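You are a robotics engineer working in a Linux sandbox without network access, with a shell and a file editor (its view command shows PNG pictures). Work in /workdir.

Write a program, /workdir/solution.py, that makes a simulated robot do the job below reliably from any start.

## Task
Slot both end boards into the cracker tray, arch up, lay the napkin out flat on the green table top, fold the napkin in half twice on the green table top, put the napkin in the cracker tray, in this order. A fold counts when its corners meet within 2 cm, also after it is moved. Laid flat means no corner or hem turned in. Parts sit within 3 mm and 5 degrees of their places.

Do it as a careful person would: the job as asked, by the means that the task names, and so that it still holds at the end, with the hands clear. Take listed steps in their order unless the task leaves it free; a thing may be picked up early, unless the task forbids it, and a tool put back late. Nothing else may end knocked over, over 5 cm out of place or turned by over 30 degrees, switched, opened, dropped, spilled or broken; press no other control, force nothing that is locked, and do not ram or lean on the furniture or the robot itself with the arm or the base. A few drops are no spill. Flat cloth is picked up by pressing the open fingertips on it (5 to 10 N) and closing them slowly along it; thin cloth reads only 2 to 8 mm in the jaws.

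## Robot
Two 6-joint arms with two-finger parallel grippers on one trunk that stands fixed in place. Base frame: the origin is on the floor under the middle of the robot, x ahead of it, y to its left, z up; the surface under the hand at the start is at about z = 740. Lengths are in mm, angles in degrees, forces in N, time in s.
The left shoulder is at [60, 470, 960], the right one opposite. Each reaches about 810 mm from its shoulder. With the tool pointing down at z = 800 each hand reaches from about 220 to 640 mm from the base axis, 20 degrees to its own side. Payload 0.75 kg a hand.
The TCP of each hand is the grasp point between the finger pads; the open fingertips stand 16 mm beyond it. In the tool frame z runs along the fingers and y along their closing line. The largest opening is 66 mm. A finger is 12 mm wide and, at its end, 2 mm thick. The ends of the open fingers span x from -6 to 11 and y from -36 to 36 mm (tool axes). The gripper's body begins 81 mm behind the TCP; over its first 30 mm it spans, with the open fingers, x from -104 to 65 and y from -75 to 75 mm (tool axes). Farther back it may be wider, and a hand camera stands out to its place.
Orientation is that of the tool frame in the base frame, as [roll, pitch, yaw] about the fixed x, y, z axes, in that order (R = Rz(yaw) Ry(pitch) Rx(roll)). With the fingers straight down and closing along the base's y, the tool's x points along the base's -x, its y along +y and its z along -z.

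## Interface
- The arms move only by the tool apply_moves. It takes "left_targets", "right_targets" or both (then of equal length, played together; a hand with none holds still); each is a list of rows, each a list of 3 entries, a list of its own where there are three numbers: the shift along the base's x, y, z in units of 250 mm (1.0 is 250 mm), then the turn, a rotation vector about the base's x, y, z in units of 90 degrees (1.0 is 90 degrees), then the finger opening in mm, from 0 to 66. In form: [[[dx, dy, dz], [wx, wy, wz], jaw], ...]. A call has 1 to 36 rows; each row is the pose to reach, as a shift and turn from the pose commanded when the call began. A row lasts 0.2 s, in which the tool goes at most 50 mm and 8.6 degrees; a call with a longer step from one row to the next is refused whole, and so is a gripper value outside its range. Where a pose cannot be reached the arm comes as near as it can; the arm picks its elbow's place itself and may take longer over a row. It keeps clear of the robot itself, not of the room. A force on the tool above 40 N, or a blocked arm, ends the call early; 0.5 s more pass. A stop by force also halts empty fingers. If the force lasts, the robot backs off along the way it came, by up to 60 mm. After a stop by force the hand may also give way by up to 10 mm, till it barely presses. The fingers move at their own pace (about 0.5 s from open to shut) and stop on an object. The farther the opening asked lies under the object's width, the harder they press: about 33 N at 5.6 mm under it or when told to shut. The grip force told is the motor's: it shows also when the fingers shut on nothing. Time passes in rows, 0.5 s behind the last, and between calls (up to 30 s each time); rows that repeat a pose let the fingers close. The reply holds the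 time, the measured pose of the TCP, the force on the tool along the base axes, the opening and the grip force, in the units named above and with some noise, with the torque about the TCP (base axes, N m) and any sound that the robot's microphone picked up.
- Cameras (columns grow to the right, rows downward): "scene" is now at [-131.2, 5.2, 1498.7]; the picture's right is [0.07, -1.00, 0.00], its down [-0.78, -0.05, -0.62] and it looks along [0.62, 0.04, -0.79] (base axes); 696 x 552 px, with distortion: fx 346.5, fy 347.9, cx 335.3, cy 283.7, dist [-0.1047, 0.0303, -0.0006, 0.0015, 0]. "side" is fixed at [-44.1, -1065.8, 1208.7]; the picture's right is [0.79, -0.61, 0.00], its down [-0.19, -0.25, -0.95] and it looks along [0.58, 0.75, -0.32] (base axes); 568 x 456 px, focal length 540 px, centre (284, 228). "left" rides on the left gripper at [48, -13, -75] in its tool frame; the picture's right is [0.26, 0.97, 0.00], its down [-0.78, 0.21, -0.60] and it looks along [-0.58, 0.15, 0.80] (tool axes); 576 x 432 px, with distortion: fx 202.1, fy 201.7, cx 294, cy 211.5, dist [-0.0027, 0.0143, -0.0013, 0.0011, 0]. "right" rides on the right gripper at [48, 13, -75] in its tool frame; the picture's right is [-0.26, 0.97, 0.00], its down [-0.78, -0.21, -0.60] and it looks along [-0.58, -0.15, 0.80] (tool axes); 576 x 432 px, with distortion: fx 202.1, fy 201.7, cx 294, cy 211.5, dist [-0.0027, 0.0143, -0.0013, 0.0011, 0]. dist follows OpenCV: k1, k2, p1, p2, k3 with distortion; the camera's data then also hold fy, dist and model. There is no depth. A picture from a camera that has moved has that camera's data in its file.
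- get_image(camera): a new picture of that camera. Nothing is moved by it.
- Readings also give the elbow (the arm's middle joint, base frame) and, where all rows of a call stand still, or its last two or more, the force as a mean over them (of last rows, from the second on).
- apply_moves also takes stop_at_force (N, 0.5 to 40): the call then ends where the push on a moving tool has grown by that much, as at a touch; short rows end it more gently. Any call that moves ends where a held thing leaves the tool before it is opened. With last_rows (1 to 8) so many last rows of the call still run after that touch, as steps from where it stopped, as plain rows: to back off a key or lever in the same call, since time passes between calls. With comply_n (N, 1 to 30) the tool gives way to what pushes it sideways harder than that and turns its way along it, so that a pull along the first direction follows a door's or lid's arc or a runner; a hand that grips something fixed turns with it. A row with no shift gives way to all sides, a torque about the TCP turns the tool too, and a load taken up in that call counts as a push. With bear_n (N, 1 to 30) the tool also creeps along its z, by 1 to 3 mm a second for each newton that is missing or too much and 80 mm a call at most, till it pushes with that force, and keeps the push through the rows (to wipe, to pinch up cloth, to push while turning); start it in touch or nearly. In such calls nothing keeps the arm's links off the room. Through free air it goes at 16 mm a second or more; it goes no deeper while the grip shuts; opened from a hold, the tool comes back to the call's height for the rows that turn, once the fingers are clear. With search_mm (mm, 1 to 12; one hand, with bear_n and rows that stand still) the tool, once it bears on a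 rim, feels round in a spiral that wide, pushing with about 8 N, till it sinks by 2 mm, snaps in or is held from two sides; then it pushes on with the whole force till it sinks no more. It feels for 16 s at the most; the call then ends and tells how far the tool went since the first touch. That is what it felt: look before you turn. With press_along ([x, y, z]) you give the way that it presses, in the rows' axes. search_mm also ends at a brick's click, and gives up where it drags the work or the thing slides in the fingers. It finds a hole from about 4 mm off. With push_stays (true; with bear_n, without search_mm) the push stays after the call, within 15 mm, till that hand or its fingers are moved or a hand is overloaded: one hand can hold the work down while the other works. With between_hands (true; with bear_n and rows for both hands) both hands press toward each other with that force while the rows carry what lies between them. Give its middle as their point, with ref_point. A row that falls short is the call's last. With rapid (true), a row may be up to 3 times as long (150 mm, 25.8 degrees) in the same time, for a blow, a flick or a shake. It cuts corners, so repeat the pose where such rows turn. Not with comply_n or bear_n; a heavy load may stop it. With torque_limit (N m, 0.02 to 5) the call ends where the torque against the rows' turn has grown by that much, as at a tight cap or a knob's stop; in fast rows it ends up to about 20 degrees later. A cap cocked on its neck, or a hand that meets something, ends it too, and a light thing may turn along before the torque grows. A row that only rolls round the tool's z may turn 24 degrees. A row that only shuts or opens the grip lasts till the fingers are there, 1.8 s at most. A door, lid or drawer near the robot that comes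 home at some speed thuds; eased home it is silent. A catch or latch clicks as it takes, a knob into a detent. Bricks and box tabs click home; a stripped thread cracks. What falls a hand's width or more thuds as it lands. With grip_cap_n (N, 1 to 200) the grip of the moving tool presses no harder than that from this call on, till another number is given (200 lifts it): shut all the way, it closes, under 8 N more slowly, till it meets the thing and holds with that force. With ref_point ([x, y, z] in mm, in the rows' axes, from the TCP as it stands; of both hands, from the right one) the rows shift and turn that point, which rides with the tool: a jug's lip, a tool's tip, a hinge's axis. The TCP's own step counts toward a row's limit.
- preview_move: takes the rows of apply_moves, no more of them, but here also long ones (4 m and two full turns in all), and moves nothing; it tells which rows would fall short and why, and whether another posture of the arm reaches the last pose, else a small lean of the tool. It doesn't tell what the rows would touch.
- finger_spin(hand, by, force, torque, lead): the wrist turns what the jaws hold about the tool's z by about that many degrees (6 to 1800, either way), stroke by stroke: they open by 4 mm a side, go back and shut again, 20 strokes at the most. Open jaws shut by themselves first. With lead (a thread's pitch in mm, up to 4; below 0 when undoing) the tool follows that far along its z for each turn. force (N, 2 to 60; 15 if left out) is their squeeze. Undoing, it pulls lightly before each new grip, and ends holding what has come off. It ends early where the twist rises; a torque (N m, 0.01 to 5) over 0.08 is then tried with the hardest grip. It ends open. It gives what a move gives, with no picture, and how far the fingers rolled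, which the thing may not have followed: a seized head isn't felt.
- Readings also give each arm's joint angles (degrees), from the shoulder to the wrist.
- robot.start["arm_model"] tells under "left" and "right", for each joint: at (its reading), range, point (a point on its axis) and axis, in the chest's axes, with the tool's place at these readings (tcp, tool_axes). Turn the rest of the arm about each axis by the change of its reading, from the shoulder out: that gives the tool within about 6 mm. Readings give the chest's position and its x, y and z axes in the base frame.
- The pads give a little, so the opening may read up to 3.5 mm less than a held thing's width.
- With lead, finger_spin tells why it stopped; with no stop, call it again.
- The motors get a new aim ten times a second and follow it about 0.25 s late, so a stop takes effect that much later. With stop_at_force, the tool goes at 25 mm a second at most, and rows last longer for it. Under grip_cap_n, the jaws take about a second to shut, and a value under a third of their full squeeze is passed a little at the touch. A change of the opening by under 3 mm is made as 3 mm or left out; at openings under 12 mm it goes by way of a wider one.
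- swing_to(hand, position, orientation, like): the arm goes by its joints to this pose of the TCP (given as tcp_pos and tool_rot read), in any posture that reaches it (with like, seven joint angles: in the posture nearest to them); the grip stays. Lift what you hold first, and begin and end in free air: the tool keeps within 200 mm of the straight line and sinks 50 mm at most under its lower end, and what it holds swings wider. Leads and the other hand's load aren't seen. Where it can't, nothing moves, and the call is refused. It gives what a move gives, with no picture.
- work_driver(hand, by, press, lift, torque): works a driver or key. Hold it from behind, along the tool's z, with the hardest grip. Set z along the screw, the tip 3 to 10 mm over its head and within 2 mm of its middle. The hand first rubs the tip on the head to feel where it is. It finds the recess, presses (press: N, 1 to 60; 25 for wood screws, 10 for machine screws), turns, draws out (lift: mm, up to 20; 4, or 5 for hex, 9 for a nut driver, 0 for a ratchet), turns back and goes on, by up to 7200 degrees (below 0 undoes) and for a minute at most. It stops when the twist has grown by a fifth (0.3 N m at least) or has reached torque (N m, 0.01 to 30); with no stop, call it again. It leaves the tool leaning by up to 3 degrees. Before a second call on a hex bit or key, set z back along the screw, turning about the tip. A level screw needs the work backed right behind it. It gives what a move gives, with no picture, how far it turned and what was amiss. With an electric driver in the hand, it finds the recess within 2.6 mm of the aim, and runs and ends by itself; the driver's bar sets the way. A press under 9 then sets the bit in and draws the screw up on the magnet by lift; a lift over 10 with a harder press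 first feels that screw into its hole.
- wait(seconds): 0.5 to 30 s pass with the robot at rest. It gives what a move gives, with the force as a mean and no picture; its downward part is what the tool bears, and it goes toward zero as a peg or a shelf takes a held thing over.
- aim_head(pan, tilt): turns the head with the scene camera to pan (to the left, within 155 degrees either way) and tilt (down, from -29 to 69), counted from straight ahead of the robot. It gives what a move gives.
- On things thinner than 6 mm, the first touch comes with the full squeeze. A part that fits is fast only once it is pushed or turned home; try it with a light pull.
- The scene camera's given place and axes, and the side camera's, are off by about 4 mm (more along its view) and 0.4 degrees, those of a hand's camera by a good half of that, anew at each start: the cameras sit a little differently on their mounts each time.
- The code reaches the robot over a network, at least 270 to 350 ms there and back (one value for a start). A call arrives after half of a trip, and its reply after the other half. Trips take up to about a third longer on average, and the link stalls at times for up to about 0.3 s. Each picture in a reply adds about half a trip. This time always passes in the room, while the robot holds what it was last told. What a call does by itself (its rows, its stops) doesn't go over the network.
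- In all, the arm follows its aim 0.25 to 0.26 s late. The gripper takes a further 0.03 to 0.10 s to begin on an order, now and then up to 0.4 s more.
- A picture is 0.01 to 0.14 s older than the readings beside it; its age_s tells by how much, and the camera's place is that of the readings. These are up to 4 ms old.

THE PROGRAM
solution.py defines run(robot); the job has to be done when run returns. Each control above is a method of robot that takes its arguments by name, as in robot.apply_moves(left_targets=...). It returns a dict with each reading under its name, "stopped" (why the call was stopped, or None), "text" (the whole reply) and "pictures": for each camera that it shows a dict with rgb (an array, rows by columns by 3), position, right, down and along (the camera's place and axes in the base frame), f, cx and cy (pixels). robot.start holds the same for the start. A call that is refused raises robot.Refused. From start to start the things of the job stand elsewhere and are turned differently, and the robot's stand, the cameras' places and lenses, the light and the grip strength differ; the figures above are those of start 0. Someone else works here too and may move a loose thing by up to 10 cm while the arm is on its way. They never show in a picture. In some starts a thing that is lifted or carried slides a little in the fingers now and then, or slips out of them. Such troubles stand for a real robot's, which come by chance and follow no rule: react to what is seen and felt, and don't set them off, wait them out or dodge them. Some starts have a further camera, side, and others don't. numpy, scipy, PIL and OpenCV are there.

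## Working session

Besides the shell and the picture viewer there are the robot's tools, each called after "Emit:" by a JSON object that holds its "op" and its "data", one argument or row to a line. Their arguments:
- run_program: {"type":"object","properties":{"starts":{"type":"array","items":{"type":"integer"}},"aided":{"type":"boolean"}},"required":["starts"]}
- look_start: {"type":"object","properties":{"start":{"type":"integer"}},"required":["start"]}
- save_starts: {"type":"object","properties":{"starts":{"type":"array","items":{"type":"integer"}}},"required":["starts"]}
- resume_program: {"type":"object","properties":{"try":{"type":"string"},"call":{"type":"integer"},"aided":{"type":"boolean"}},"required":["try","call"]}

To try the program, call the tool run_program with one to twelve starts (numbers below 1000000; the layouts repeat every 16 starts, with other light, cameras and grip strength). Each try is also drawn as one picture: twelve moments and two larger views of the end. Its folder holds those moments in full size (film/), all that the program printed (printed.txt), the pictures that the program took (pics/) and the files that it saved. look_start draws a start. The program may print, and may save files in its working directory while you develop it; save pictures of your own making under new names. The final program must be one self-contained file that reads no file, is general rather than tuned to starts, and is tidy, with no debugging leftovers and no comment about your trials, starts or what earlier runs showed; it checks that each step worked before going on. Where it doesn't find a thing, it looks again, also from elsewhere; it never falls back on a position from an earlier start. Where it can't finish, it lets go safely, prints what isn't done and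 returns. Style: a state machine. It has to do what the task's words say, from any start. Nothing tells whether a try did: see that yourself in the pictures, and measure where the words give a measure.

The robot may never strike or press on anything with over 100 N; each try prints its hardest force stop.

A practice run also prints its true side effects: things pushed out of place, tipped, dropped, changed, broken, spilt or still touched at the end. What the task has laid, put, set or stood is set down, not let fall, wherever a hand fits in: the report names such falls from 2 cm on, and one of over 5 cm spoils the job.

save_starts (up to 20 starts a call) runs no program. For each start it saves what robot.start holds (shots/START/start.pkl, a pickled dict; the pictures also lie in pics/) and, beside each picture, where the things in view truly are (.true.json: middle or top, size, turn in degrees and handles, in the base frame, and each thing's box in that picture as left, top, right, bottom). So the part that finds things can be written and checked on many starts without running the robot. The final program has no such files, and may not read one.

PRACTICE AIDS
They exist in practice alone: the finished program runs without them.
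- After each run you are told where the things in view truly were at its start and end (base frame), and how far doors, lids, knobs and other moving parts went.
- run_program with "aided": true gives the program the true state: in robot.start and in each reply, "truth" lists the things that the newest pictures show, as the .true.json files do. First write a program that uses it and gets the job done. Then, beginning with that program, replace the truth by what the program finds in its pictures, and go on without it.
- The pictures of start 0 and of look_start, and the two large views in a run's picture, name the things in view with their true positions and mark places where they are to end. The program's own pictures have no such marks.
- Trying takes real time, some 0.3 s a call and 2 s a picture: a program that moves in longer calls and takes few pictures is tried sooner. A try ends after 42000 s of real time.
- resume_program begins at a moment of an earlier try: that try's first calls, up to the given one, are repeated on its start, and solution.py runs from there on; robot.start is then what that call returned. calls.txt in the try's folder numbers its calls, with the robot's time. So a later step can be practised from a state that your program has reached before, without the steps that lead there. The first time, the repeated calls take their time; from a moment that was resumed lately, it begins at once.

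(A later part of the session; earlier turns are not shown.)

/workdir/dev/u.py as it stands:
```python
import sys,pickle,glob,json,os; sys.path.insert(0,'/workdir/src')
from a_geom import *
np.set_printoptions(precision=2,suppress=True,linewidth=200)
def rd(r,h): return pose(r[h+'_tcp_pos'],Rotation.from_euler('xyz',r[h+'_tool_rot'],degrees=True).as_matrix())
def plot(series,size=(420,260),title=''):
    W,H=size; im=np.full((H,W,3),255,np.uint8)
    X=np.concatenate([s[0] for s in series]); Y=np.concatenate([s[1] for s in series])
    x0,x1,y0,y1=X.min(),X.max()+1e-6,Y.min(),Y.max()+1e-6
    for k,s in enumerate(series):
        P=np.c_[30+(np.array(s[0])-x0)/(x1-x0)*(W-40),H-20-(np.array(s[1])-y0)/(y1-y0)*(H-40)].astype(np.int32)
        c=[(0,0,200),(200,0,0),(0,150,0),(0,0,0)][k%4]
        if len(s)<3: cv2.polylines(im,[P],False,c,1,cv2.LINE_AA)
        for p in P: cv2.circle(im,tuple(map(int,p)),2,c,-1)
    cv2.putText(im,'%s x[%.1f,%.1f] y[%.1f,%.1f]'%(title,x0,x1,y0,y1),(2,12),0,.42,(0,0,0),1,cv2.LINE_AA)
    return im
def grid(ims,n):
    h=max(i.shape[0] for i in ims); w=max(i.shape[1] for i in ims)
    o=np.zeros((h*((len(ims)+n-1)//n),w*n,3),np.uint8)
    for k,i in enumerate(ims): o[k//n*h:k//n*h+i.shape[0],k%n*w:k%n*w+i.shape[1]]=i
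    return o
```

```bash
cd /workdir; cat dev/harness.py dev/trace.py dev/lab.py dev/e26.py dev/e17.py dev/lg.py dev/zz.py dev/dry.py dev/dummy.py dev/mv.py; cat build.sh; ls runs | tail -30
```

```text
# ================= dev harness (not part of the final program)
import pickle, time, traceback, os, sys
np.set_printoptions(precision=1, suppress=True, linewidth=200)
def _strip(r):
    r = dict(r)
    if r.get("pictures"): r["pictures"] = {k: {a: b for a, b in p.items() if a != "rgb"} for k, p in r["pictures"].items()}
    return r
class Recorder:
    def __init__(s, robot):
        s._r, s.start, s.Refused = robot, robot.start, robot.Refused
        s.log = [("start", {}, _strip(robot.start), 0)]; s.truth = robot.start.get("truth"); s.t0 = time.time(); s.time = robot.start.get("time", 0)
        s.out = open("dev.txt", "w")
    def __getattr__(s, name):
        def f(**k):
            t = time.time()
            try: r = getattr(s._r, name)(**k)
            except s.Refused as e:
                s.log.append((name, k, {"refused": str(e)}, time.time() - t)); s.note("REFUSED", name, str(e)[:300]); raise
            s.log.append((name, k, _strip(r), time.time() - t))
            if r.get("truth"): s.truth = r["truth"]
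            s.time = r.get("time", s.time)
            if r.get("stopped"): s.note("  stopped:", str(r["stopped"])[:200])
            for l in r.get("text", "").split("\n"):
                if "reach" in l or "sound" in l or "heard" in l: s.note("  text:", l[:200])
            return r
        return f
    def thing(s, name): return [t for t in s.truth or [] if t["name"] == name and "centre" in t]
    def note(s, *a):
        print("[%d t%.0f r%.0f]" % (len(s.log) - 1, s.time, time.time() - s.t0), *a, file=s.out); s.out.flush()
    def save(s): pickle.dump(s.log, open("log.pkl", "wb"))
R = None
def note(*a): R.note(*a)
def keep(rig, extra=None):
    pickle.dump(dict(head=rig.head_error, extra=extra, arms={a.name: (a.offsets, a.mount, a.side, a.jaw) for a in (rig.left, rig.right)}), open("state_%d.pkl" % (len(R.log) - 1), "wb"))
    R.note("kept state")
def restore(rig, path):
    d = pickle.load(open(path, "rb")); rig.head_error = d["head"]; rig.head_doubt=(1.0,0.12)
    for a in (rig.left, rig.right): a.offsets, a.mount, a.side, a.jaw = d["arms"][a.name]
    return d["extra"]
def run(robot):
    global R
    R = Recorder(robot)
    try: experiment(R)
    except Exception:
        R.note(traceback.format_exc()); print(traceback.format_exc()[-150:])
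    finally:
        R.save(); print("calls", len(R.log) - 1, "sim %.0f real %.0f" % (R.time, time.time() - R.t0))
def safe(f,*a,**k):
    try: f(*a,**k)
    except Exception as e: note('HOOK FAILED',repr(e))
def wrapm(owner,name,after=None,before=None):
    f=getattr(owner,name) if not isinstance(owner,dict) else owner[name]
    def g(*a,**k):
        if before: safe(before,*a,**k)
        try: r=f(*a,**k)
        except Setback as e:
            note('SETBACK in',name,e); raise
        if after: safe(after,r,*a,**k)
        return r
    if isinstance(owner,dict): owner[name]=g
    else: setattr(owner,name,g)
def tb():
    return [(t['name'][:5],t['centre'],t['yaw'],t['tilt']) for n in ('cracker tray','end board') for t in R.thing(n)]
def keepjob(J):
    d=dict(head=J.rig.head_error,arms={a.name:(a.offsets,a.mount,a.side,a.jaw) for a in (J.left,J.right)},floor=(J.left.floor,J.right.floor),
      tray=None if J.tray is None else J.tray[0].frame.world,extra=None if J.tray is None else J.tray[0].frame.world,grip=J.joiner.grip,
      vars={k:v for k,v in vars(J).items() if k not in('rig','arms','left','right','joiner','hands','tray','table','cloth','plan')})
    try: pickle.dump(d,open('state_%d.pkl'%(len(R.log)-1),'wb'))
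    except Exception as e: note('keep failed',e)
    R.save()
def restorejob(J,path):
    d=pickle.load(open(path,'rb')); restore(J.rig,path); vars(J).update(d.get('vars',{}))
    J.tray=tray_bodies(d['extra'],J.seated); J.joiner.grip=d.get('grip'); J.left.floor,J.right.floor=d.get('floor',(0,0))
def trace_states():
    for n in STATES:
        wrapm(Job,n,before=lambda J,n=n:(note('=====',n),keepjob(J)))
STATES=[n for n in ('orient','fetch_board','seat_board','spread','drag','hang','set_down','smooth','fold','check_fold','stow','inspect','finish') if hasattr(Job,n)]
def watch_after(r,J,shots,free,others=()):
    held=[b for b in free if b.frame.parent is shots[0].hand]
    D=inverse(J.drift)@J.arm.pose
    note('watch',(r*100).round().tolist(),'drift',D[:3,3]-J.arm.pose[:3,3],turn_vector(J.drift[:3,:3].T))
    note('   fit',[(b.frame.world[:3,3].round(1).tolist(),round(yaw_of(b.frame.world),1)) for b in free],[b.frame.play.change for b in held],'true',tb())
wrapm(Joiner,'measure',watch_after)
wrapm(Joiner,'go',lambda r,J,path,**k:note('go err',(inverse(J.drift)@J.arm.pose)[:3,3]-path[-1][:3,3],turn_vector((inverse(J.drift)@J.arm.pose)[:3,:3]@path[-1][:3,:3].T),'F',J.arm.force,'gap',J.arm.gap))
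wrapm(Joiner,'take',lambda r,J,*a:note('took gap',J.arm.gap,'F',J.arm.force,J.grip[:3,3],tb()))
wrapm(Joiner,'pull',lambda r,J,*a:note('pulled',tb()))
wrapm(Joiner,'lift',lambda r,J,*a:note('lifted',J.arm.gap,tb()))
wrapm(Joiner,'seat',lambda r,J,*a:note('seated',tb()))
wrapm(globals(),'plan_pull',lambda r,*a:note('plan pull',r[0][1,3],yaw_of(r[0])))
wrapm(globals(),'calibrate',lambda r,rig,sc,views,t:note('calib',len(views),r[:3,3],yaw_of(r),rig.left.offsets,rig.right.offsets,tb()))
trace_states()
def nap():
    n=R.thing('napkin')
    return (n[0]['own_corners'],'top',n[0]['top_z'],'open',n[0]['lies_open']) if n else ('unseen',)
def naps():
    n=R.thing('napkin')
    if not n: return 'unseen'
    C=np.array(n[0]['own_corners']); D=spatial.distance.pdist(C)
    return ' '.join('(%d,%d,%d)'%(c[0],c[1],c[2]-740) for c in C)+' top %d open %.2f d %s'%(n[0]['top_z']-740,n[0]['lies_open'],np.sort(D).round().astype(int))
def st(arms): return ' '.join('%s tip %s F %s gap %.1f fl %.1f'%(a.name[0],a.tip.round(),a.force.round(),a.gap,a.floor) for a in arms)
def view_after(r,J):
    c=J.cloth; note('VIEW',naps()); note('   cloth',c.corners[:,:2].round().astype(int).tolist(),'len',c.lengths.round(),'blunt',c.blunt.round(),'rag',c.ragged.round(),'area %.2f skew %.0f flaws %.1f'%(c.share,c.skew,c.flaws(J.table.near)))
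wrapm(Job,'view_napkin',view_after)
wrapm(Hands,'pinch',lambda r,H,poses,*a:note('pinch',st(poses),naps()))
wrapm(Hands,'follow',lambda r,H,paths,*a,**k:note('follow',st(paths),naps()))
wrapm(Hands,'release',lambda r,H,arms,*a,**k:note('released',naps()))
wrapm(Hands,'draw',lambda r,H,paths,*a,**k:note('drawn',naps()))
wrapm(Hands,'unpinch',lambda r,H,arms,*a,**k:note('unpinched',naps()))
wrapm(Hands,'stretch',lambda r,H,a,b:(note('stretched',st([a,b]),'span %.0f'%np.linalg.norm(a.tip-b.tip)),H.rig.look()))
def posenote(poses): return ' '.join('%s %s yaw %.0f lean %.0f%s'%(a.name[0],tip_of(T)[:2].round(),tool_yaw(T),math.degrees(math.acos(min(-T[2,2],1))),' askew'*bool(askew(T))) for a,T in poses.items())
wrapm(Hands,'take',before=lambda H,poses,*a,**k:note('take',posenote(poses)))
wrapm(Hands,'draw',before=lambda H,S:note('stroke',*['%s by %s'%(posenote({a:T}),d[:2].round()) for a,(T,d) in S.items()]))
def laynote(lay): return 'end %s line %d travel %s run %d'%(lay.end[:2],lay.line,lay.travel[:2],lay.run)
wrapm(globals(),'plan_opening',lambda r,t,p,h,way:note('lay',laynote(r[0]),'FLIP' if r[0].way!=way else '',posenote({a:P[-1] for a,P in r[1].items()})))
wrapm(globals(),'plan_fold',lambda r,*a:note('lay',laynote(r[2])))
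wrapm(Cloth,'edges',lambda r,*a:note('edges',[(round(float(c),1),a[:2].astype(int).tolist(),b[:2].astype(int).tolist()) for c,a,b in r[:3]]))
wrapm(Job,'inspect',lambda r,J:note('END',naps(),tb()))
def ticket(name):
    k=0
    while True:
        try: os.mkdir('/tmp/tick_%s_%d'%(name,k)); return k
        except FileExistsError: k+=1
def truec(): return np.array(R.thing('napkin')[0]['own_corners'],float) if R.thing('napkin') else np.array([[460,271,741],[553,-64,741],[555,-66,746],[466,269,741.]])
def hems():
    C=truec(); return [round(math.dist(C[k][:2],C[(k+1)%4][:2])) for k in range(4)]
def trial(J,arm,point,along,gap,force,closing,dip=0,lift=55,back=True):
    H=J.hands; T=min(J.table.stances(arm,point,along),key=lambda o:o[0])[1]
    h0=hems(); H.approach({arm:T},gap)
    H.bear({arm:[(arm.pose,gap)]*3},force)
    s=np.sign(T[:3,1]@heading(along))
    L=H.righted(arm,-1.3*tilt_of(arm.pose)-dip*s)
    rows=[(L,gap)]*3+[(L,g) for g in (np.linspace(gap,0,closing+1)[1:])]
    H.bear({arm:rows},force); g1=arm.gap; h1=hems(); H.feel_floor([arm])
    P=arm.pose
    J.rig.move({arm:[shifted(P,UP*lift)]},speed=80,hold=1); g2=arm.gap
    line='gap %d F %d rows %d dip %d: hems %s -> %s -> %s gap %.1f/%.1f'%(gap,force,closing,dip,h0,h1,hems(),g1,g2)
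    note('TRIAL',line,naps()); print(line)
    if back:
        J.rig.move({arm:[shifted(P,UP*3)]},speed=80)
        H.bear({arm:[(arm.pose,0.0)]*2+[(arm.pose,gap)]},max(force,5)); H.rise([arm]); note('undone',naps())
def six(): return np.round([math.dist(truec()[a],truec()[b]) for a,b in ((0,1),(2,3),(0,3),(1,2),(0,2),(1,3))]).astype(int).tolist()
def take2(H,poses,gap,force,closing):
    H.approach(poses,gap)
    H.bear({arm:[(arm.pose,gap)]*3 for arm in poses},force)
    H.bear({arm:[(L,gap)]*3+[(L,g) for g in np.linspace(gap,0,closing+1)[1:]] for arm in poses for L in [H.righted(arm,-1.3*tilt_of(arm.pose))]},force)
    H.feel_floor(poses); out='pinch %s %s'%(six()[:4],[a.gap for a in poses])
    H.follow({arm: [shifted(arm.pose, UP * 30 + (arm.tip - tip_of(T)) * [1, 1, 0])] for arm, T in poses.items()}, speed=80)
    return out
def take3(H,poses,force=4,gap=66,mid=22,rise=0):
    H.approach(poses,gap)
    H.bear({arm:[(arm.pose,gap)]*3 for arm in poses},force)
    H.bear({arm:[(L,gap)]*3+[(L,mid)] for arm in poses for L in [H.righted(arm,-1.3*tilt_of(arm.pose))]},force)
    H.feel_floor(poses); out='mid %s'%(six()[:4],)
    if rise:
        H.rig.move({a:shifted(a.pose,UP*rise) for a in poses},speed=50,hold=1); H.rig.grip(poses,0)
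    else: H.bear({arm:[(arm.pose,0.0)] for arm in poses},force)
    out+=' shut %s %s'%(six()[:4],[a.gap for a in poses])
    for k in range(2):
        jam=[a for a in poses if a.gap>9]
        if not jam: break
        H.rig.move({a:shifted(a.pose,UP*3) for a in jam},jaw=18,speed=50,hold=1); H.rig.grip(jam,0)
        out+=' again %s %s'%(six()[:4],[a.gap for a in poses])
    H.follow({arm: [shifted(arm.pose, UP * 30 + (arm.tip - tip_of(T)) * [1, 1, 0])] for arm, T in poses.items()}, speed=80)
    return out
def hang_stow(J,inward):
    table,arm,tray=J.table,J.right,J.tray[0].frame.world; T=arm.pose; start=tip_of(T); plans=[]; L=205; high=TABLE_Z+LOW_THINGS+L+25
    for diagonal in yaw_of(tray) + np.array([45, 135, 225, 315]):
        lay = Lay(tray[:3, 3] + heading(diagonal) * 100, diagonal - 90, 1, 235)
        course = [place + UP * TRAY_FLOOR for place in lay.places(lay.descent(L,(14,18))+[(0,8)])]
        over = np.array([course[0][0], course[0][1], high]); top = np.array([start[0], start[1], high]) + inward * 70
        swing = wrap(diagonal + 180 - bearing(inward))
        for swing in (swing, swing - 360 * np.sign(swing))[:1 + (abs(swing) > 120)]:
            marks = [(start + UP * 30, 0), (top, 0)] + [(top + part * (over - top), part) for part in (0.33, 0.67, 1)]
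            paths = table.carry({arm: T}, [{arm: (place + UP * arm.floor, tool_yaw(T) + part * swing)} for place, part in marks + [(place, 1) for place in course]], 20)
            if paths: plans.append((abs(swing) / 120 + 8 * (1 + paths[arm][-1][2, 2]), lay, paths))
    _,lay,paths=min(plans,key=lambda p:p[0]); H=J.hands
    H.follow(paths,0,2,speed=110,hold=2); print('hang',six(),naps()[:62],arm.gap); J.rig.look()
    H.follow(paths,2,-4,speed=120,hold=3); J.rig.look(); H.follow(paths,-4,None,speed=100); H.release(paths,10*lay.travel)
    J.park(*J.arms); J.rig.look(); print('tray',six(),naps()[:85])
def wedge_pose(arm,point,inward,lean,gap):
    """lower (outer) fingertip at point, fingers leaning toward inward"""
    b=bearing(inward); c=[touch_pose(np.array([point[0],point[1],TABLE_Z]),b+s,lean,b,gap) for s in (90,-90)]
    return max(c,key=lambda T:arm.slack(T)-max(abs(arm.joints(T)[5])-100,0)/5 if arm.slack(T)>0 else -99)
def rel(): 
    C=truec(); return [(C[3]-C[0]).round().astype(int).tolist(),(C[2]-C[1]).round().astype(int).tolist(),C[0].astype(int).tolist()]
def bite2(H,poses,sweeps,gap=42,force=8,dip=4):
    first={a:shifted(T,-sweeps.get(a,np.zeros(3))*gap/2) for a,T in poses.items()}
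    gaps={a:gap if a in sweeps else PINCH_GAP for a in poses}
    H.approach(first,gaps); H.bear({a:[(a.pose,gaps[a])]*3 for a in poses},force)
    rows={}
    for a in poses:
        s=sweeps.get(a,np.zeros(3)); want=dip*np.sign(a.pose[:3,1]@s)
        L=H.righted(a,(1.0 if a in sweeps else 1.3)*(want-tilt_of(a.pose)))
        rows[a]=[(L,gaps[a])]*3+[(shifted(L,s*gap/4),gaps[a]),(shifted(L,s*gap/2),0),(shifted(L,s*gap/2),0)]
    H.bear(rows,force); H.feel_floor(poses); out='shut %s %s'%(six()[:4],[a.gap for a in poses])
    for a in sweeps: H.rig.look(a)
    H.follow({arm: [shifted(arm.pose, UP * 30 + (arm.tip - tip_of(T)) * [1, 1, 0]*0)] for arm, T in poses.items()}, speed=80)
    return out
def fold2(J,gap=42,out=8,**k):
    H=J.hands; c=J.cloth.corners; m=(c+np.roll(c,-1,axis=0))/2
    E=sorted(min((m[[0,2]],m[[1,3]]),key=lambda e:np.linalg.norm(e[0]-e[1])),key=lambda e:e@J.open_sides[0]); inward=unit(E[0]-E[1])
    def grasp(table,arms,ends,insets,skews=0):
        found=[]
        for hem,cr in (arms,arms[::-1]):
            o={hem:[(c+(math.degrees(math.acos(-T[2,2]))/12)**2,T) for c,T in table.stances(hem,E[1]+inward*(gap-out),bearing(inward)) if table.bears(hem,shifted(T,-inward*gap/2),gap)>0],
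               cr:table.stances(cr,E[0]-inward*CREASE_INSET,bearing(inward)+90)}
            found.append(best_together({a:o[a] for a in arms},24))
        return min((f for f in found if f),key=lambda f:f[0],default=None)
    globals()['fold_grasp']=grasp
    poses,lay,paths=plan_fold(J.table,J.arms,c,J.open_sides[0]); note(posenote(poses))
    hem=min(poses,key=lambda a:np.linalg.norm(tip_of(poses[a])-E[1]))
    print(posenote(poses),bite2(H,poses,{hem:inward},gap,**k))
    H.follow(paths, 0, -4, speed=130, hold=3); print('air',naps()[:62],[a.gap for a in poses]); J.rig.look()
    H.follow(paths, -4, None, speed=110); H.release(paths,14*lay.travel)
    J.open_sides = [rot_z(lay.line - Pair(poses).line) @ side for side in J.open_sides] + [-lay.travel]
    J.view_napkin(); print('end',six(),naps()[:80]); keepjob(J)
def take4(H,poses,gaps,force=4,mid=24,tip=25,always=False):
    H.approach(poses,gaps)
    H.bear({a:[(a.pose,gaps[a])]*3 for a in poses},force)
    H.bear({a:[(L,gaps[a])]*3+[(L,mid)] for a in poses for L in [H.righted(a,-1.3*tilt_of(a.pose))]},force)
    H.feel_floor(poses); out='mid %s'%(six()[:4],); level={a:a.pose for a in poses}
    if not always:
        H.bear({a:[(a.pose,0.0)] for a in poses},force); out+=' shut %s %s'%(six()[:4],[a.gap for a in poses])
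    for k in range(2):
        jam=[a for a in poses if a.gap>9]
        if not jam: break
        T={a:max((shifted(tipped(level[a],s*tip*(1+.4*k)),UP*4) for s in (1,-1)),key=a.slack) for a in jam}
        H.rig.move(T,jaw=17,speed=50,hold=1); H.rig.grip(jam,0)
        out+=' tipped %s %s'%(six()[:4],[a.gap for a in poses]); H.rig.look(jam[0])
    H.follow({a:[shifted(level[a],UP*30+(tip_of(level[a])-tip_of(T))*[1,1,0])] for a,T in poses.items()},speed=80)
    return out+' up %s'%[a.gap for a in poses]
def fold2b(J,gaps,**k):
    H=J.hands; poses,lay,paths=plan_fold(J.table,J.arms,J.cloth.corners,J.open_sides[0])
    print(gaps,k,take4(H,poses,dict(zip(J.arms,gaps)),**k))
    H.follow(paths, 0, -4, speed=130, hold=3); print('air',naps()[:62],[a.gap for a in poses]); J.rig.look()
    H.follow(paths, -4, None, speed=110); print('laid',six()); H.release(paths,14*lay.travel)
    J.open_sides = [rot_z(lay.line - Pair(poses).line) @ side for side in J.open_sides] + [-lay.travel]
    J.view_napkin(); print('end',six(),naps()[:80]); keepjob(J)
def experiment(R):
    J=Job(R); restorejob(J,'/workdir/runs/040_start0/state_13.pkl'); J.view_napkin(); globals()['next_carry']=lambda *a:0
    H=J.hands
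    wrapm(Hands,'shift_upper',lambda r,H,a,T,s:(print('shifted',six(),naps()[:62]),J.rig.look(a)))
    wrapm(Hands,'pinch',lambda r,H,p,*a:J.rig.look(J.right),before=lambda H,p,*a:J.rig.look(J.right) if len(p)==2 else 0)
    def lay_fold(H,paths,travel):
        print('took',six()); J.rig.look(J.right)
        H.follow(paths, 0, -4, speed=130, hold=3); print('air',naps()[:66],[a.gap for a in paths]); J.rig.look(); J.rig.look(J.right)
        H.follow(paths, -4, None, speed=110); print('laid',six()); J.rig.look(J.right); H.release(paths,14*travel)
    Hands.lay_fold=lay_fold
    J.fold(); J.check_fold(); print('end',six(),naps()[:80]); keepjob(J)
wrapm(Hands,'lay_out',lambda r,H,paths,*a:note('laid out',naps()))
wrapm(Hands,'bear',lambda r,H,rows,f:note('  bear',f,*['%s tip %s tilt %.1f gap %.1f'%(a.name[0],a.tip.round(),tilt_of(a.pose),a.gap) for a in rows]))
def closeups(r,J):
    c=J.cloth; s=sum(J.open_sides); order=np.argsort(-(c.corners@s))
    P=sorted(c.corners[order[:2]],key=lambda p:-p[1]) if len(J.open_sides)==1 else [None,c.corners[order[0]]]
    goals={}
    for arm,p in zip(J.arms,P):
        if p is None: continue
        out=bearing(p-SHOULDER[arm.name]); p=p+0.3*(c.middle-p)
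        goals[arm]=arm.nearest(viewing_pose(p,p+UP*190-heading(out)*40,out+180,10))
    J.rig.travel(goals,jaw=66)
    for arm in goals: J.rig.look(arm)
    J.park(*J.arms)
wrapm(Job,'check_fold',closeups)
def experiment(R):
    J=Job(R); J.orient(); state='spread'; hangs=0; seq=''
    for k in range(60):
        if state in('hang','smooth'):
            f=J.cloth.flaws(J.table.near)
            if f<1.3 or hangs>=3 and f<2.2: state='fold'; seq+='*'
            elif state=='smooth' and (f>4.5 or len(J.pulled)>1): state='hang'
        if state=='hang':
            hangs+=1
            if hangs>5: break
        if state=='done' or sum(J.setbacks.values())>2 or state=='spread' and 'f' in seq: break
        seq+={'spread':'','check_fold':'','set_down':'!','smooth':'m','stow':'T'}.get(state,state[0])
        try: state=getattr(J,state)()
        except Setback as e:
            J.setbacks[state]=J.setbacks.get(state,0)+1; state='set_down'
    keepjob(J); print(seq,naps()[-60:])
# lg.py run first last [hand]: per call pose, force, gap, napkin corners
from v import *
L=pickle.load(open(glob.glob('/workdir/runs/%s*'%sys.argv[1])[0]+'/log.pkl','rb'))
st=sorted(glob.glob(glob.glob('/workdir/runs/%s*'%sys.argv[1])[0]+'/state_*.pkl'))[-1]; d=pickle.load(open(st,'rb'))
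for k in range(int(sys.argv[2]),min(int(sys.argv[3])+1,len(L))):
    n,a,r,_=L[k]
    if 'left_tcp_pos' not in r: print(k,n,a.get('camera'),r.get('refused','')[:150]); continue
    out='%d %s'%(k,{x:y for x,y in a.items() if x in('bear_n','stop_at_force')} or '')
    for h in ('left','right'):
        if h+'_targets' in a:
            A=Arm(h,r); A.offsets=d['arms'][h][0]; out+=' %s[%d] j%d tip %s tilt %.1f F %s gap %.1f'%(h[0],len(a[h+'_targets']),a[h+'_targets'][-1][2],A.tip.round().astype(int),tilt_of(A.pose),A.force.round().astype(int),A.gap)
    t=[t for t in r.get('truth') or [] if t['name']=='napkin']
    print(out,' '.join('(%d,%d,%d)'%(c[0],c[1],c[2]-740) for c in t[0]['own_corners']) if t else '','top %d'%(t[0]['top_z']-740) if t else '',str(r['stopped'] or '')[:80])
# zz.py run_dir... : last scene picture of each run, rectified round the napkin, with true corners
from v import *
def tile(d,k=None,R=140,cell=.7):
    d=glob.glob('/workdir/runs/%s*'%d)[0]; L=load_log(d)
    ks=[i for i,e in enumerate(L) if e[0]=='get_image' and e[1]['camera']=='scene']; k=ks[-1] if k is None else k
    st=sorted(glob.glob(d+'/state_*.pkl'),key=lambda f:int(re.search(r'state_(\d+)',f)[1]))[-1]
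    g,sh=shot_at(L,k,st); n=[t for t in L[k][2]['truth'] if t['name']=='napkin'][0]; c=n['centre']
    ch=Chart((c[0]-R,c[0]+R),(c[1]-R,c[1]+R),cell)
    im=sh.sample(sh.rgb,ch.pixels(sh,742))[::-1,::-1,::-1].astype(np.uint8).copy(); H,W=im.shape[:2]
    for j,p in enumerate(n['own_corners']):
        a,b=ch.cells(sh.on_level(sh.pixels(np.array([p])),742)[0])[::-1]; cv2.circle(im,(int(W-1-a),int(H-1-b)),2,[(0,0,255),(255,0,0),(255,0,255),(0,0,0)][j],-1)
    cv2.putText(im,os.path.basename(d)+'@%d'%k,(2,12),0,.45,(0,0,0),1,cv2.LINE_AA); return im[:400,:400]
if __name__=='__main__':
    ims=[tile(*(a.split('@')[:1]+[int(x) for x in a.split('@')[1:]])) for a in sys.argv[1:]]; n=min(len(ims),4); ims+=[ims[0]*0]*(-len(ims)%n)
    cv2.imwrite('/workdir/v/a.png',grid(ims,n))
# dry run of the built solution.py on a dummy robot: dry.py picture...
from dummy import *
os.makedirs('/tmp/dry',exist_ok=True); os.chdir('/tmp/dry')
st=pickle.load(open('/workdir/shots/9/start.pkl','rb'))
for f in sys.argv[1:] or ['008_start9/pics/068']:
    G={}; exec(compile(open('/workdir/solution.py').read(),'solution.py','exec'),G)
    G['Job'].orient=lambda J:(J.survey(),'spread')[1]
    G['run'](Dummy(st,picture('/workdir/runs/'+f+'_scene.png')))
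    t=open('dev.txt').read(); print(len(t.split('\n')),'lines;',[l[:150] for l in t.split('\n') if 'HOOK' in l or 'SETBACK' in l or 'Error' in l][:4])
from v import *
import time
class Dummy:
    """follows commands exactly (with the sag model undone roughly); shows one picture"""
    class Refused(Exception): pass
    def __init__(s,start,pic):
        s.pic=pic; s.T={h:rd(start,h) for h in('left','right')}; s.gap={'left':66,'right':66}; s.t=0; s.start=s.reply(); s.rows=0
        s.C={h:forward(h,command_for(joints_for(h,T),np.zeros(6))) for h,T in s.T.items()}
    def reply(s):
        r={'stopped':None,'text':'','time':s.t}
        for h,T in s.T.items():
            q=joints_for(h,T); r[h+'_tcp_pos']=T[:3,3]; r[h+'_tool_rot']=Rotation.from_matrix(T[:3,:3]).as_euler('xyz',degrees=True)
            r[h+'_finger_gap']=s.gap[h]; r[h+'_force']=[0,0,0]; r[h+'_joint angles']=np.insert(q*([-1,1,1,-1,1,-1] if h=='left' else 1),2,0)
        return r
    def get_image(s,camera): return {'pictures':{camera:s.pic}}
    def apply_moves(s,**k):
        for h in s.T:
            rows=k.get(h+'_targets')
            if not rows: continue
            P=np.array([[0,0,0]]+[r[0] for r in rows])*250; assert len(rows)<=36 and np.linalg.norm(np.diff(P,axis=0),axis=1).max()<=50.01,('step',np.linalg.norm(np.diff(P,axis=0),axis=1).round(),s.reply()[h+'_joint angles'].round(),s.T[h][:3,3].round())
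            q=joints_for(h,s.T[h]); C0=s.C[h]; n=len(rows)
            for d,w,j in rows:
                C=pose(C0[:3,3]+np.array(d)*250,turn(np.array(w)*90)@C0[:3,:3]); c=joints_for(h,C)
                if c is None: r=s.reply(); r['stopped']='short'; return r
                assert apart(C,s.C[h])[1]<8.61,'turn'
                for _ in range(3): q=q+np.clip(0,c-command_for(q,np.ones(6)),c-command_for(q,-np.ones(6)))
                s.C[h]=C; s.T[h]=forward(h,q); s.gap[h]=max(j,2)
        s.t+=n*.2+.8
        return s.reply()
def picture(f):
    p=json.load(open(f[:-4]+'.json')); p['rgb']=cv2.imread(f)[:,:,::-1].copy(); return p
# montage of the scene pictures taken while the napkin is handled: mv.py run starts [first call] [last call]
from v import *
def tiles(d,first=0,last=9999,W=int(os.environ.get("W",206))):
    L=load_log(d); txt=open(d+'/dev.txt').read().split('\n'); out=[]
    states=sorted((int(re.search(r'state_(\d+)',f)[1]),f) for f in glob.glob(d+'/state_*.pkl'))
    views=[int(l[1:l.index(' ')]) for l in txt if '] VIEW' in l]
    for k,e in enumerate(L):
        if e[0]!='get_image' or e[1]['camera']!='scene' or not views or k<max(views[0],first) or k>last or (k not in views and os.environ.get('NOAIR')): continue
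        st=[f for n,f in states if n<=k][-1]
        g,sh=shot_at(L,k,st); ch=Chart((170,690),(-260,400),660/W)
        if k in views:
            im=sh.sample(sh.rgb,ch.pixels(sh,741))[:,:,::-1].astype(np.uint8).copy(); P=lambda p:tuple(int(v) for v in ch.cells(p)[::-1].round())
            nxt=min([v for v in views if v>k]+[9999])
            for l in txt:
                m=re.match(r'\[(\d+) .*\] take (.*)',l)
                if m and k<=int(m[1])<nxt:
                    for h,x,y,yaw in re.findall(r'([lr]) \[\s*(-?\d+)\.\s+(-?\d+)\.\] yaw (-?\d+)',m[2]):
                        p=np.array([float(x),float(y),740]); v=heading(float(yaw)+90)*23; cv2.line(im,P(p-v),P(p+v),(255,0,0) if h=='l' else (255,0,255),2)
            n=[t for t in e[2].get('truth') or [] if t['name']=='napkin']
            im=im[::-1,::-1].copy(); H,Wd=im.shape[:2]
            for j,c in enumerate(n[0]['own_corners'] if n else []):
                a,b=P(sh.on_level(sh.pixels(np.array([c])),741)[0]); cv2.putText(im,str(j),(Wd-1-a-4,H-1-b+4),0,.4,(0,0,255) if c[2]<741.5 else (255,0,0),1,cv2.LINE_AA)
            lab='%s@%d %.2f'%(d.split('start')[1],k,n[0]['lies_open'] if n else 0)
        else: im=cv2.resize(sh.rgb[70:400,130:520,::-1].astype(np.uint8),(ch.x.shape[1],ch.x.shape[0]),interpolation=cv2.INTER_AREA); lab='@%d'%k
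        im=np.clip(im*(135/sh.table_rgb[1]),0,255).astype(np.uint8); cv2.putText(im,lab,(2,11),0,.42,(0,0,0),1,cv2.LINE_AA); out.append(im)
    return out
if __name__=='__main__':
    rows=[tiles('/workdir/runs/%s_start%s'%(sys.argv[1],s),*map(int,sys.argv[3:5])) for s in sys.argv[2].split(',')]
    n=min(max(map(len,rows)),int(os.environ.get("N",9))); ims=[]
    for r in rows: ims+=r+[r[0]*0]*(-len(r)%n)
    cv2.imwrite('/workdir/v/a.png',grid(ims,n))
#!/bin/bash
# build.sh            -> final program;  build.sh dev/x.py ... -> with harness and experiment
cd /workdir
if [ $# -eq 0 ]; then cat src/[a-z]_*.py > solution.py; else cat src/[a-z]_*.py dev/harness.py "$@" > solution.py; fi
python3 -m py_compile solution.py && rm -rf __pycache__; wc -l solution.py
025_start7
025_start8
025_start9
026_start0
026_start10
026_start11
026_start13
026_start15
026_start2
026_start3
026_start4
026_start5
026_start7
026_start8
026_start9
027_start0
028_start0
029_start0
030_start0
031_start0
032_start0
033_start0
034_start0
035_start0
036_start0
037_start0
038_start0
039_start0
040_start0
041_start0
```

```bash
cd /workdir/dev; python3 lg.py 041 0 40 | cut -c1-260; cat ../runs/041_start0/printed.txt | tail -12; ls ../runs/041_start0/pics | grep png
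```

```text
0  (326,212,2) (325,-136,2) (327,-137,1) (328,210,1) top 10 
1 get_image scene 
2  r[23] j46 tip [346  40 789] tilt 0.4 F [1 2 2] gap 46.0 (326,212,2) (325,-136,2) (327,-137,1) (328,210,1) top 10 
3  r[2] j46 tip [348  38 755] tilt -0.1 F [1 1 3] gap 46.0 (326,212,2) (325,-136,2) (327,-137,1) (328,210,1) top 10 
4  r[1] j46 tip [346  39 746] tilt 0.1 F [2 1 3] gap 46.0 (326,212,2) (325,-136,2) (327,-137,1) (328,210,1) top 10 
5 {'bear_n': 12.0} r[3] j46 tip [347  41 745] tilt 0.5 F [-3 -6 14] gap 46.4 (326,212,2) (324,-134,2) (325,-136,1) (328,210,1) top 9 
6 {'bear_n': 12.0} r[4] j0 tip [350  46 745] tilt 0.7 F [-2 -4 14] gap 7.8 (314,196,2) (307,-103,2) (309,-107,1) (316,196,1) top 34 
7 get_image right 
8  r[2] j0 tip [340  30 749] tilt -0.9 F [ 4 10 -3] gap 2.5 (311,185,2) (308,-107,3) (310,-112,1) (313,185,1) top 53 
9  r[5] j0 tip [366  40 749] tilt 1.0 F [-4 -9  2] gap 2.5 (313,185,2) (309,-92,3) (310,-99,1) (316,184,1) top 37 
10 {'bear_n': 5} r[3] j46 tip [368  42 746] tilt 1.6 F [-1  0  3] gap 46.2 (317,194,2) (313,-107,3) (314,-113,1) (319,193,1) top 26 
11  r[4] j46 tip [367  39 815] tilt 0.8 F [ 1  2 -2] gap 46.2 (318,194,2) (314,-111,3) (315,-116,1) (319,193,1) top 23 
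12 get_image right 
13  l[23] j46 tip [493  38 790] tilt -0.2 F [ 2 -2  1] gap 45.6 r[23] j46 tip [332  42 785] tilt 0.1 F [2 0 1] gap 46.2 (318,194,2) (314,-111,3) (315,-116,1) (319,193,1) top 23 
14  l[2] j46 tip [488  39 752] tilt -0.0 F [-1  2  2] gap 45.6 r[2] j46 tip [332  39 759] tilt 0.0 F [0 1 2] gap 46.2 (318,194,2) (314,-111,3) (315,-116,1) (319,193,1) top 23 
15  l[2] j46 tip [490  36 747] tilt -0.1 F [-7  8  2] gap 45.6 r[2] j46 tip [334  40 749] tilt 0.1 F [-2 -4  1] gap 46.2 (318,194,2) (314,-111,3) (315,-116,1) (319,193,1) top 23 
16 get_image right 
17 {'bear_n': 12.0} l[3] j46 tip [494  33 744] tilt -0.6 F [-6  7 11] gap 45.8 r[3] j46 tip [335  42 745] tilt 0.8 F [ -6 -10  12] gap 46.4 (322,195,2) (314,-111,3) (315,-116,1) (322,194,1) top 21 
18 {'bear_n': 12.0} l[4] j0 tip [495  29 744] tilt -0.4 F [ 1 -1  2] gap 1.5 r[4] j0 tip [335  46 744] tilt 0.0 F [0 1 1] gap 1.7 (345,195,1) (322,-108,2) (321,-108,1) (344,195,1) top 28 stopped in row 4 (right hand): the held thing left the tool; the commande
19 get_image right 
20  l[3] j0 tip [498  25 763] tilt -0.3 F [-6  6  0] gap 1.5 r[3] j0 tip [336  46 756] tilt 0.3 F [ 1  0 -3] gap 1.7 (347,194,2) (321,-107,2) (321,-108,1) (345,194,1) top 39 
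21 get_image right 
22  l[20] j0 tip [ 451 -165  913] tilt -44.8 F [-6  9  1] gap 1.5 r[20] j0 tip [ 304 -164  909] tilt -0.1 F [ 2  6 -1] gap 1.7 (286,-158,23) (304,-164,22) (310,-158,16) (297,-156,21) top 190 
23 get_image scene 
24 get_image right 
25  l[16] j0 tip [457  85 747] tilt 0.1 F [-6  6  1] gap 1.5 r[16] j0 tip [309  84 749] tilt -0.4 F [-2 -9  2] gap 1.7 (285,-50,1) (304,-71,3) (307,-73,1) (304,-68,1) top 32 
26 get_image right 
27  l[2] j16 tip [457  84 747] tilt 0.1 F [-5  4  3] gap 15.6 r[2] j16 tip [309  83 749] tilt -0.6 F [-2 -8  1] gap 15.8 (285,-50,1) (304,-71,3) (306,-73,1) (304,-69,1) top 25 
28  l[4] j16 tip [455 100 818] tilt 0.1 F [ 0  0 -3] gap 15.6 r[4] j16 tip [313 101 819] tilt -0.1 F [ 0 -1 -2] gap 15.8 (285,-50,1) (305,-71,3) (307,-74,1) (304,-69,1) top 25 
29  l[27] j16 tip [ 265  478 1062] tilt -0.1 F [ 2 -1  2] gap 15.6 r[27] j16 tip [ 266 -522 1061] tilt 0.1 F [-3  2 -2] gap 15.8 (285,-50,1) (305,-71,3) (307,-74,1) (304,-69,1) top 25 
30 get_image scene 
shifted [305, 309, 2, 5, 310, 304] (318,194,2) (314,-111,3) (315,-116,1) (319,193,1) top 23 open 
took [302, 303, 2, 1, 303, 302]
air (286,-158,23) (304,-164,22) (310,-158,16) (297,-156,21) top 190 op [1.5, 1.7]
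laid [28, 6, 26, 4, 32, 4]
end [29, 6, 27, 4, 33, 3] (285,-50,1) (305,-71,3) (307,-74,1) (304,-69,1) top 25 open 0.27 d [ 3  4  6 27 
calls 30 sim 270 real 521
099_scene.png
100_scene.png
107_right.png
113_right.png
117_right.png
121_right.png
123_right.png
125_scene.png
126_right.png
128_right.png
133_scene.png
```

```bash
cd /workdir/dev; python3 lg.py 039 0 40 | cut -c1-260; cat v.py; cat hc.py
```

```text
0  (460,271,1) (553,-64,1) (555,-66,6) (466,269,1) top 14 
1 get_image scene 
2  l[26] j66 tip [506 103 787] tilt -0.2 F [1 0 2] gap 65.5 r[26] j66 tip [380  69 792] tilt -0.1 F [1 1 2] gap 65.9 (460,271,1) (553,-64,1) (555,-66,6) (466,269,1) top 14 
3  l[2] j66 tip [508 102 755] tilt -0.1 F [-7  6  2] gap 65.5 r[2] j66 tip [380  69 754] tilt -0.1 F [-1  0  2] gap 65.9 (460,271,1) (553,-64,1) (555,-66,6) (466,269,1) top 14 
4  l[1] j66 tip [509 106 745] tilt -0.0 F [-2  2  2] gap 65.5 r[1] j66 tip [383  67 746] tilt 0.1 F [1 4 3] gap 65.9 (460,271,1) (553,-64,1) (555,-66,6) (466,269,1) top 14 
5 {'bear_n': 4} l[3] j66 tip [509 107 744] tilt 0.2 F [-6  5  6] gap 65.5 r[3] j66 tip [384  68 746] tilt 0.3 F [-2  0  5] gap 65.9 (460,271,1) (554,-63,1) (556,-65,5) (466,269,1) top 13 
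6 {'bear_n': 4} l[4] j24 tip [516 101 744] tilt -2.1 F [ 3 -2  7] gap 22.6 r[4] j24 tip [387  70 746] tilt 0.1 F [-2 -6  6] gap 23.8 (482,248,1) (544,-61,1) (545,-61,6) (488,245,1) top 19 
7 {'bear_n': 4} l[1] j0 tip [515 102 744] tilt -2.0 F [ 1 -1  4] gap 11.0 r[1] j0 tip [388  71 746] tilt 0.2 F [-3 -7  8] gap 11.0 (487,243,1) (547,-56,1) (549,-54,6) (492,240,1) top 20 
8  l[6] j17 tip [517 100 749] tilt -27.3 F [ 2 -2  6] gap 17.1 r[6] j17 tip [387  69 750] tilt 25.9 F [2 7 0] gap 17.7 (489,244,1) (547,-59,1) (549,-57,6) (494,240,1) top 21 
9  l[2] j0 tip [516 101 747] tilt -26.9 F [ 1 -1  6] gap 10.8 r[2] j0 tip [387  67 749] tilt 25.5 F [2 3 0] gap 11.0 (486,243,1) (547,-59,1) (549,-57,7) (493,238,1) top 19 
10 get_image left 
11  l[4] j17 tip [518 101 750] tilt -37.3 F [ 2 -2  7] gap 16.3 r[4] j17 tip [386  73 751] tilt 34.0 F [ 2  4 -1] gap 16.9 (488,244,1) (548,-60,1) (550,-57,7) (495,240,1) top 21 
12  l[2] j0 tip [517 102 748] tilt -37.0 F [ 2 -2  5] gap 9.5 r[2] j0 tip [386  72 751] tilt 34.2 F [1 2 0] gap 10.4 (491,243,1) (546,-59,1) (548,-57,7) (498,238,1) top 19 
13 get_image left 
14  l[6] j0 tip [514 101 754] tilt -0.8 F [-7  6  1] gap 3.0 r[6] j0 tip [391  68 767] tilt 0.1 F [-3 -8  2] gap 2.9 (476,243,1) (548,-53,1) (550,-50,6) (485,236,2) top 41 
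15  l[23] j0 tip [ 508 -125  910] tilt -67.3 F [-9  7  2] gap 3.0 r[23] j0 tip [ 389 -158  907] tilt -0.4 F [-4 -3  0] gap 2.9 (509,-124,13) (513,-134,16) (517,-139,18) (521,-118,33) top 187 
16 get_image scene 
17  l[22] j0 tip [441 109 752] tilt -1.2 F [ 6 -5  0] gap 3.0 r[22] j0 tip [324  82 753] tilt 0.4 F [-1 -8  4] gap 2.9 (479,-38,1) (480,-39,2) (481,-43,5) (485,-2,1) top 30 
18  l[2] j16 tip [441 112 752] tilt -0.9 F [ 2 -1 -1] gap 16.0 r[2] j16 tip [324  82 753] tilt 0.3 F [-1 -2 -1] gap 15.8 (479,-39,1) (480,-41,2) (481,-44,6) (486,-4,1) top 30 
19  l[4] j16 tip [434 129 819] tilt -0.2 F [ 0  1 -4] gap 16.0 r[4] j16 tip [316  97 821] tilt 0.4 F [ 1  0 -3] gap 15.8 (479,-39,1) (480,-41,2) (481,-42,5) (486,-4,1) top 25 
20  l[26] j16 tip [ 265  481 1061] tilt 0.3 F [2 0 2] gap 16.0 r[26] j16 tip [ 264 -522 1065] tilt -0.4 F [-3  2 -4] gap 15.8 (479,-39,1) (480,-41,2) (481,-42,5) (486,-4,1) top 25 
21 get_image scene 
from u import *
import re
for f in sorted(glob.glob('/workdir/src/[b-y]_*.py')): exec(compile(open(f).read(),f,'exec'))
def draw(shot,bodies,others=(),k=2,crop=None):
    im=cv2.resize(shot.rgb[:,:,::-1].astype(np.uint8),None,fx=k,fy=k,interpolation=cv2.INTER_CUBIC)
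    for c in cv2.findContours(shot.hidden,cv2.RETR_LIST,cv2.CHAIN_APPROX_NONE)[0]: cv2.polylines(im,[c*k],True,(255,128,0),1)
    A=[]
    for b in bodies:
        e=Edges(shot,b,list(bodies)+list(others))
        if not len(e.at): continue
        e.seek_edge(1.5); A.append(e.at)
        for p,w,m in zip(e.at,e.weight/e.density,e.misses()):
            cv2.circle(im,tuple(np.round(((p+.5)*k-.5)*16).astype(int)),14,(255,255,0) if w>.3 and abs(m)<.8 else (0,0,255),-1,cv2.LINE_AA,4)
    if crop and A:
        A=np.vstack(A); a=np.maximum((A.min(0)-crop)*k,0).astype(int); b=((A.max(0)+crop)*k).astype(int); im=im[a[1]:b[1],a[0]:b[0]]
    return im
class Fake:
    class Refused(Exception): pass
    def __init__(s,start): s.start=start
    def get_image(s,camera): return {'pictures':s.start['pictures']}
def start_rig(s): return Rig(Fake(pickle.load(open(f'/workdir/shots/{s}/start.pkl','rb'))))
def start_truth(s): return json.load(open(f'/workdir/shots/{s}/pics/000_scene.true.json'))['things']
def load_log(run):
    d=glob.glob(f'/workdir/runs/{run}*')[0] if not os.path.isdir(run) else run
    L=pickle.load(open(d+'/log.pkl','rb')); files=sorted(glob.glob(d+'/pics/*.png'))
    by={}
    for f in files: by.setdefault(os.path.basename(f)[:-4].split('_')[1],[]).append(f)
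    for cam,fs in by.items():
        ents=[e[2]['pictures'][cam] for e in L if cam in (e[2].get('pictures') or {})]
        for p,f in zip(ents[::-1],fs[::-1]): p['rgb']=cv2.imread(f)[:,:,::-1].copy(); p['file']=f
    return L
class Replay:
    class Refused(Exception): pass
    def __init__(s,L,at=0):
        s.L=L; s.k=at
        s.start=[e[2] for e in L[:at+1] if 'left_tcp_pos' in e[2]][-1]; s.truth=L[at][2].get('truth')
    def thing(s, name): return [t for t in s.truth or [] if t["name"] == name and "centre" in t]
    def __getattr__(s,name):
        def f(**k):
            s.k+=1; n,_,r,_=s.L[s.k]
            assert n==name,(s.k,n,name)
            if 'refused' in r: raise s.Refused(r['refused'])
            if r.get('truth'): s.truth=r['truth']
            return r
        return f
def restore(rig, path):
    d = pickle.load(open(path, "rb")); rig.head_error = d["head"]; rig.head_doubt=(1.0,0.12)
    for a in (rig.left, rig.right): a.offsets, a.mount, a.side, a.jaw = d["arms"][a.name]
    return d["extra"]
def shot_at(L,k,state=None,**kw):
    g=Rig(Replay(L,k-1))
    if state: restore(g,state)
    cam=L[k][1]['camera']
    return g,g.look(None if cam=='scene' else getattr(g,cam),**kw)
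# hand-camera crops of a run: hc.py run_dir hand [n per row]
import cv2,numpy as np,glob,sys
fs=sorted(glob.glob('/workdir/runs/%s/pics/*_%s.png'%(sys.argv[1],sys.argv[2])))[1:]
n=int(sys.argv[3]) if len(sys.argv)>3 else 4
ims=[cv2.resize(cv2.imread(f)[60:290,150:440],None,fx=1.45,fy=1.45,interpolation=cv2.INTER_CUBIC) for f in fs]
ims+=[ims[0]*0]*(-len(ims)%n)
cv2.imwrite('/workdir/v/a.png',np.vstack([np.hstack(ims[k:k+n]) for k in range(0,len(ims),n)])); print(len(fs))
```

```bash
cd /workdir/dev; python3 - <<'E'
import cv2,numpy as np
d='/workdir/runs/041_start0/pics/'
a=cv2.resize(cv2.imread(d+'125_scene.png')[130:400,300:570],None,fx=2,fy=2,interpolation=cv2.INTER_CUBIC)
b=cv2.resize(cv2.imread(d+'133_scene.png')[220:355,260:395],None,fx=4,fy=4,interpolation=cv2.INTER_CUBIC)
c=cv2.resize(cv2.imread(d+'126_right.png'),(540,405)); e=cv2.resize(cv2.imread(d+'128_right.png'),(540,405))
cv2.imwrite('/workdir/v/a.png',np.vstack([np.hstack([a,b]),np.hstack([c,e])]))
E
```

```text
(no output)
```

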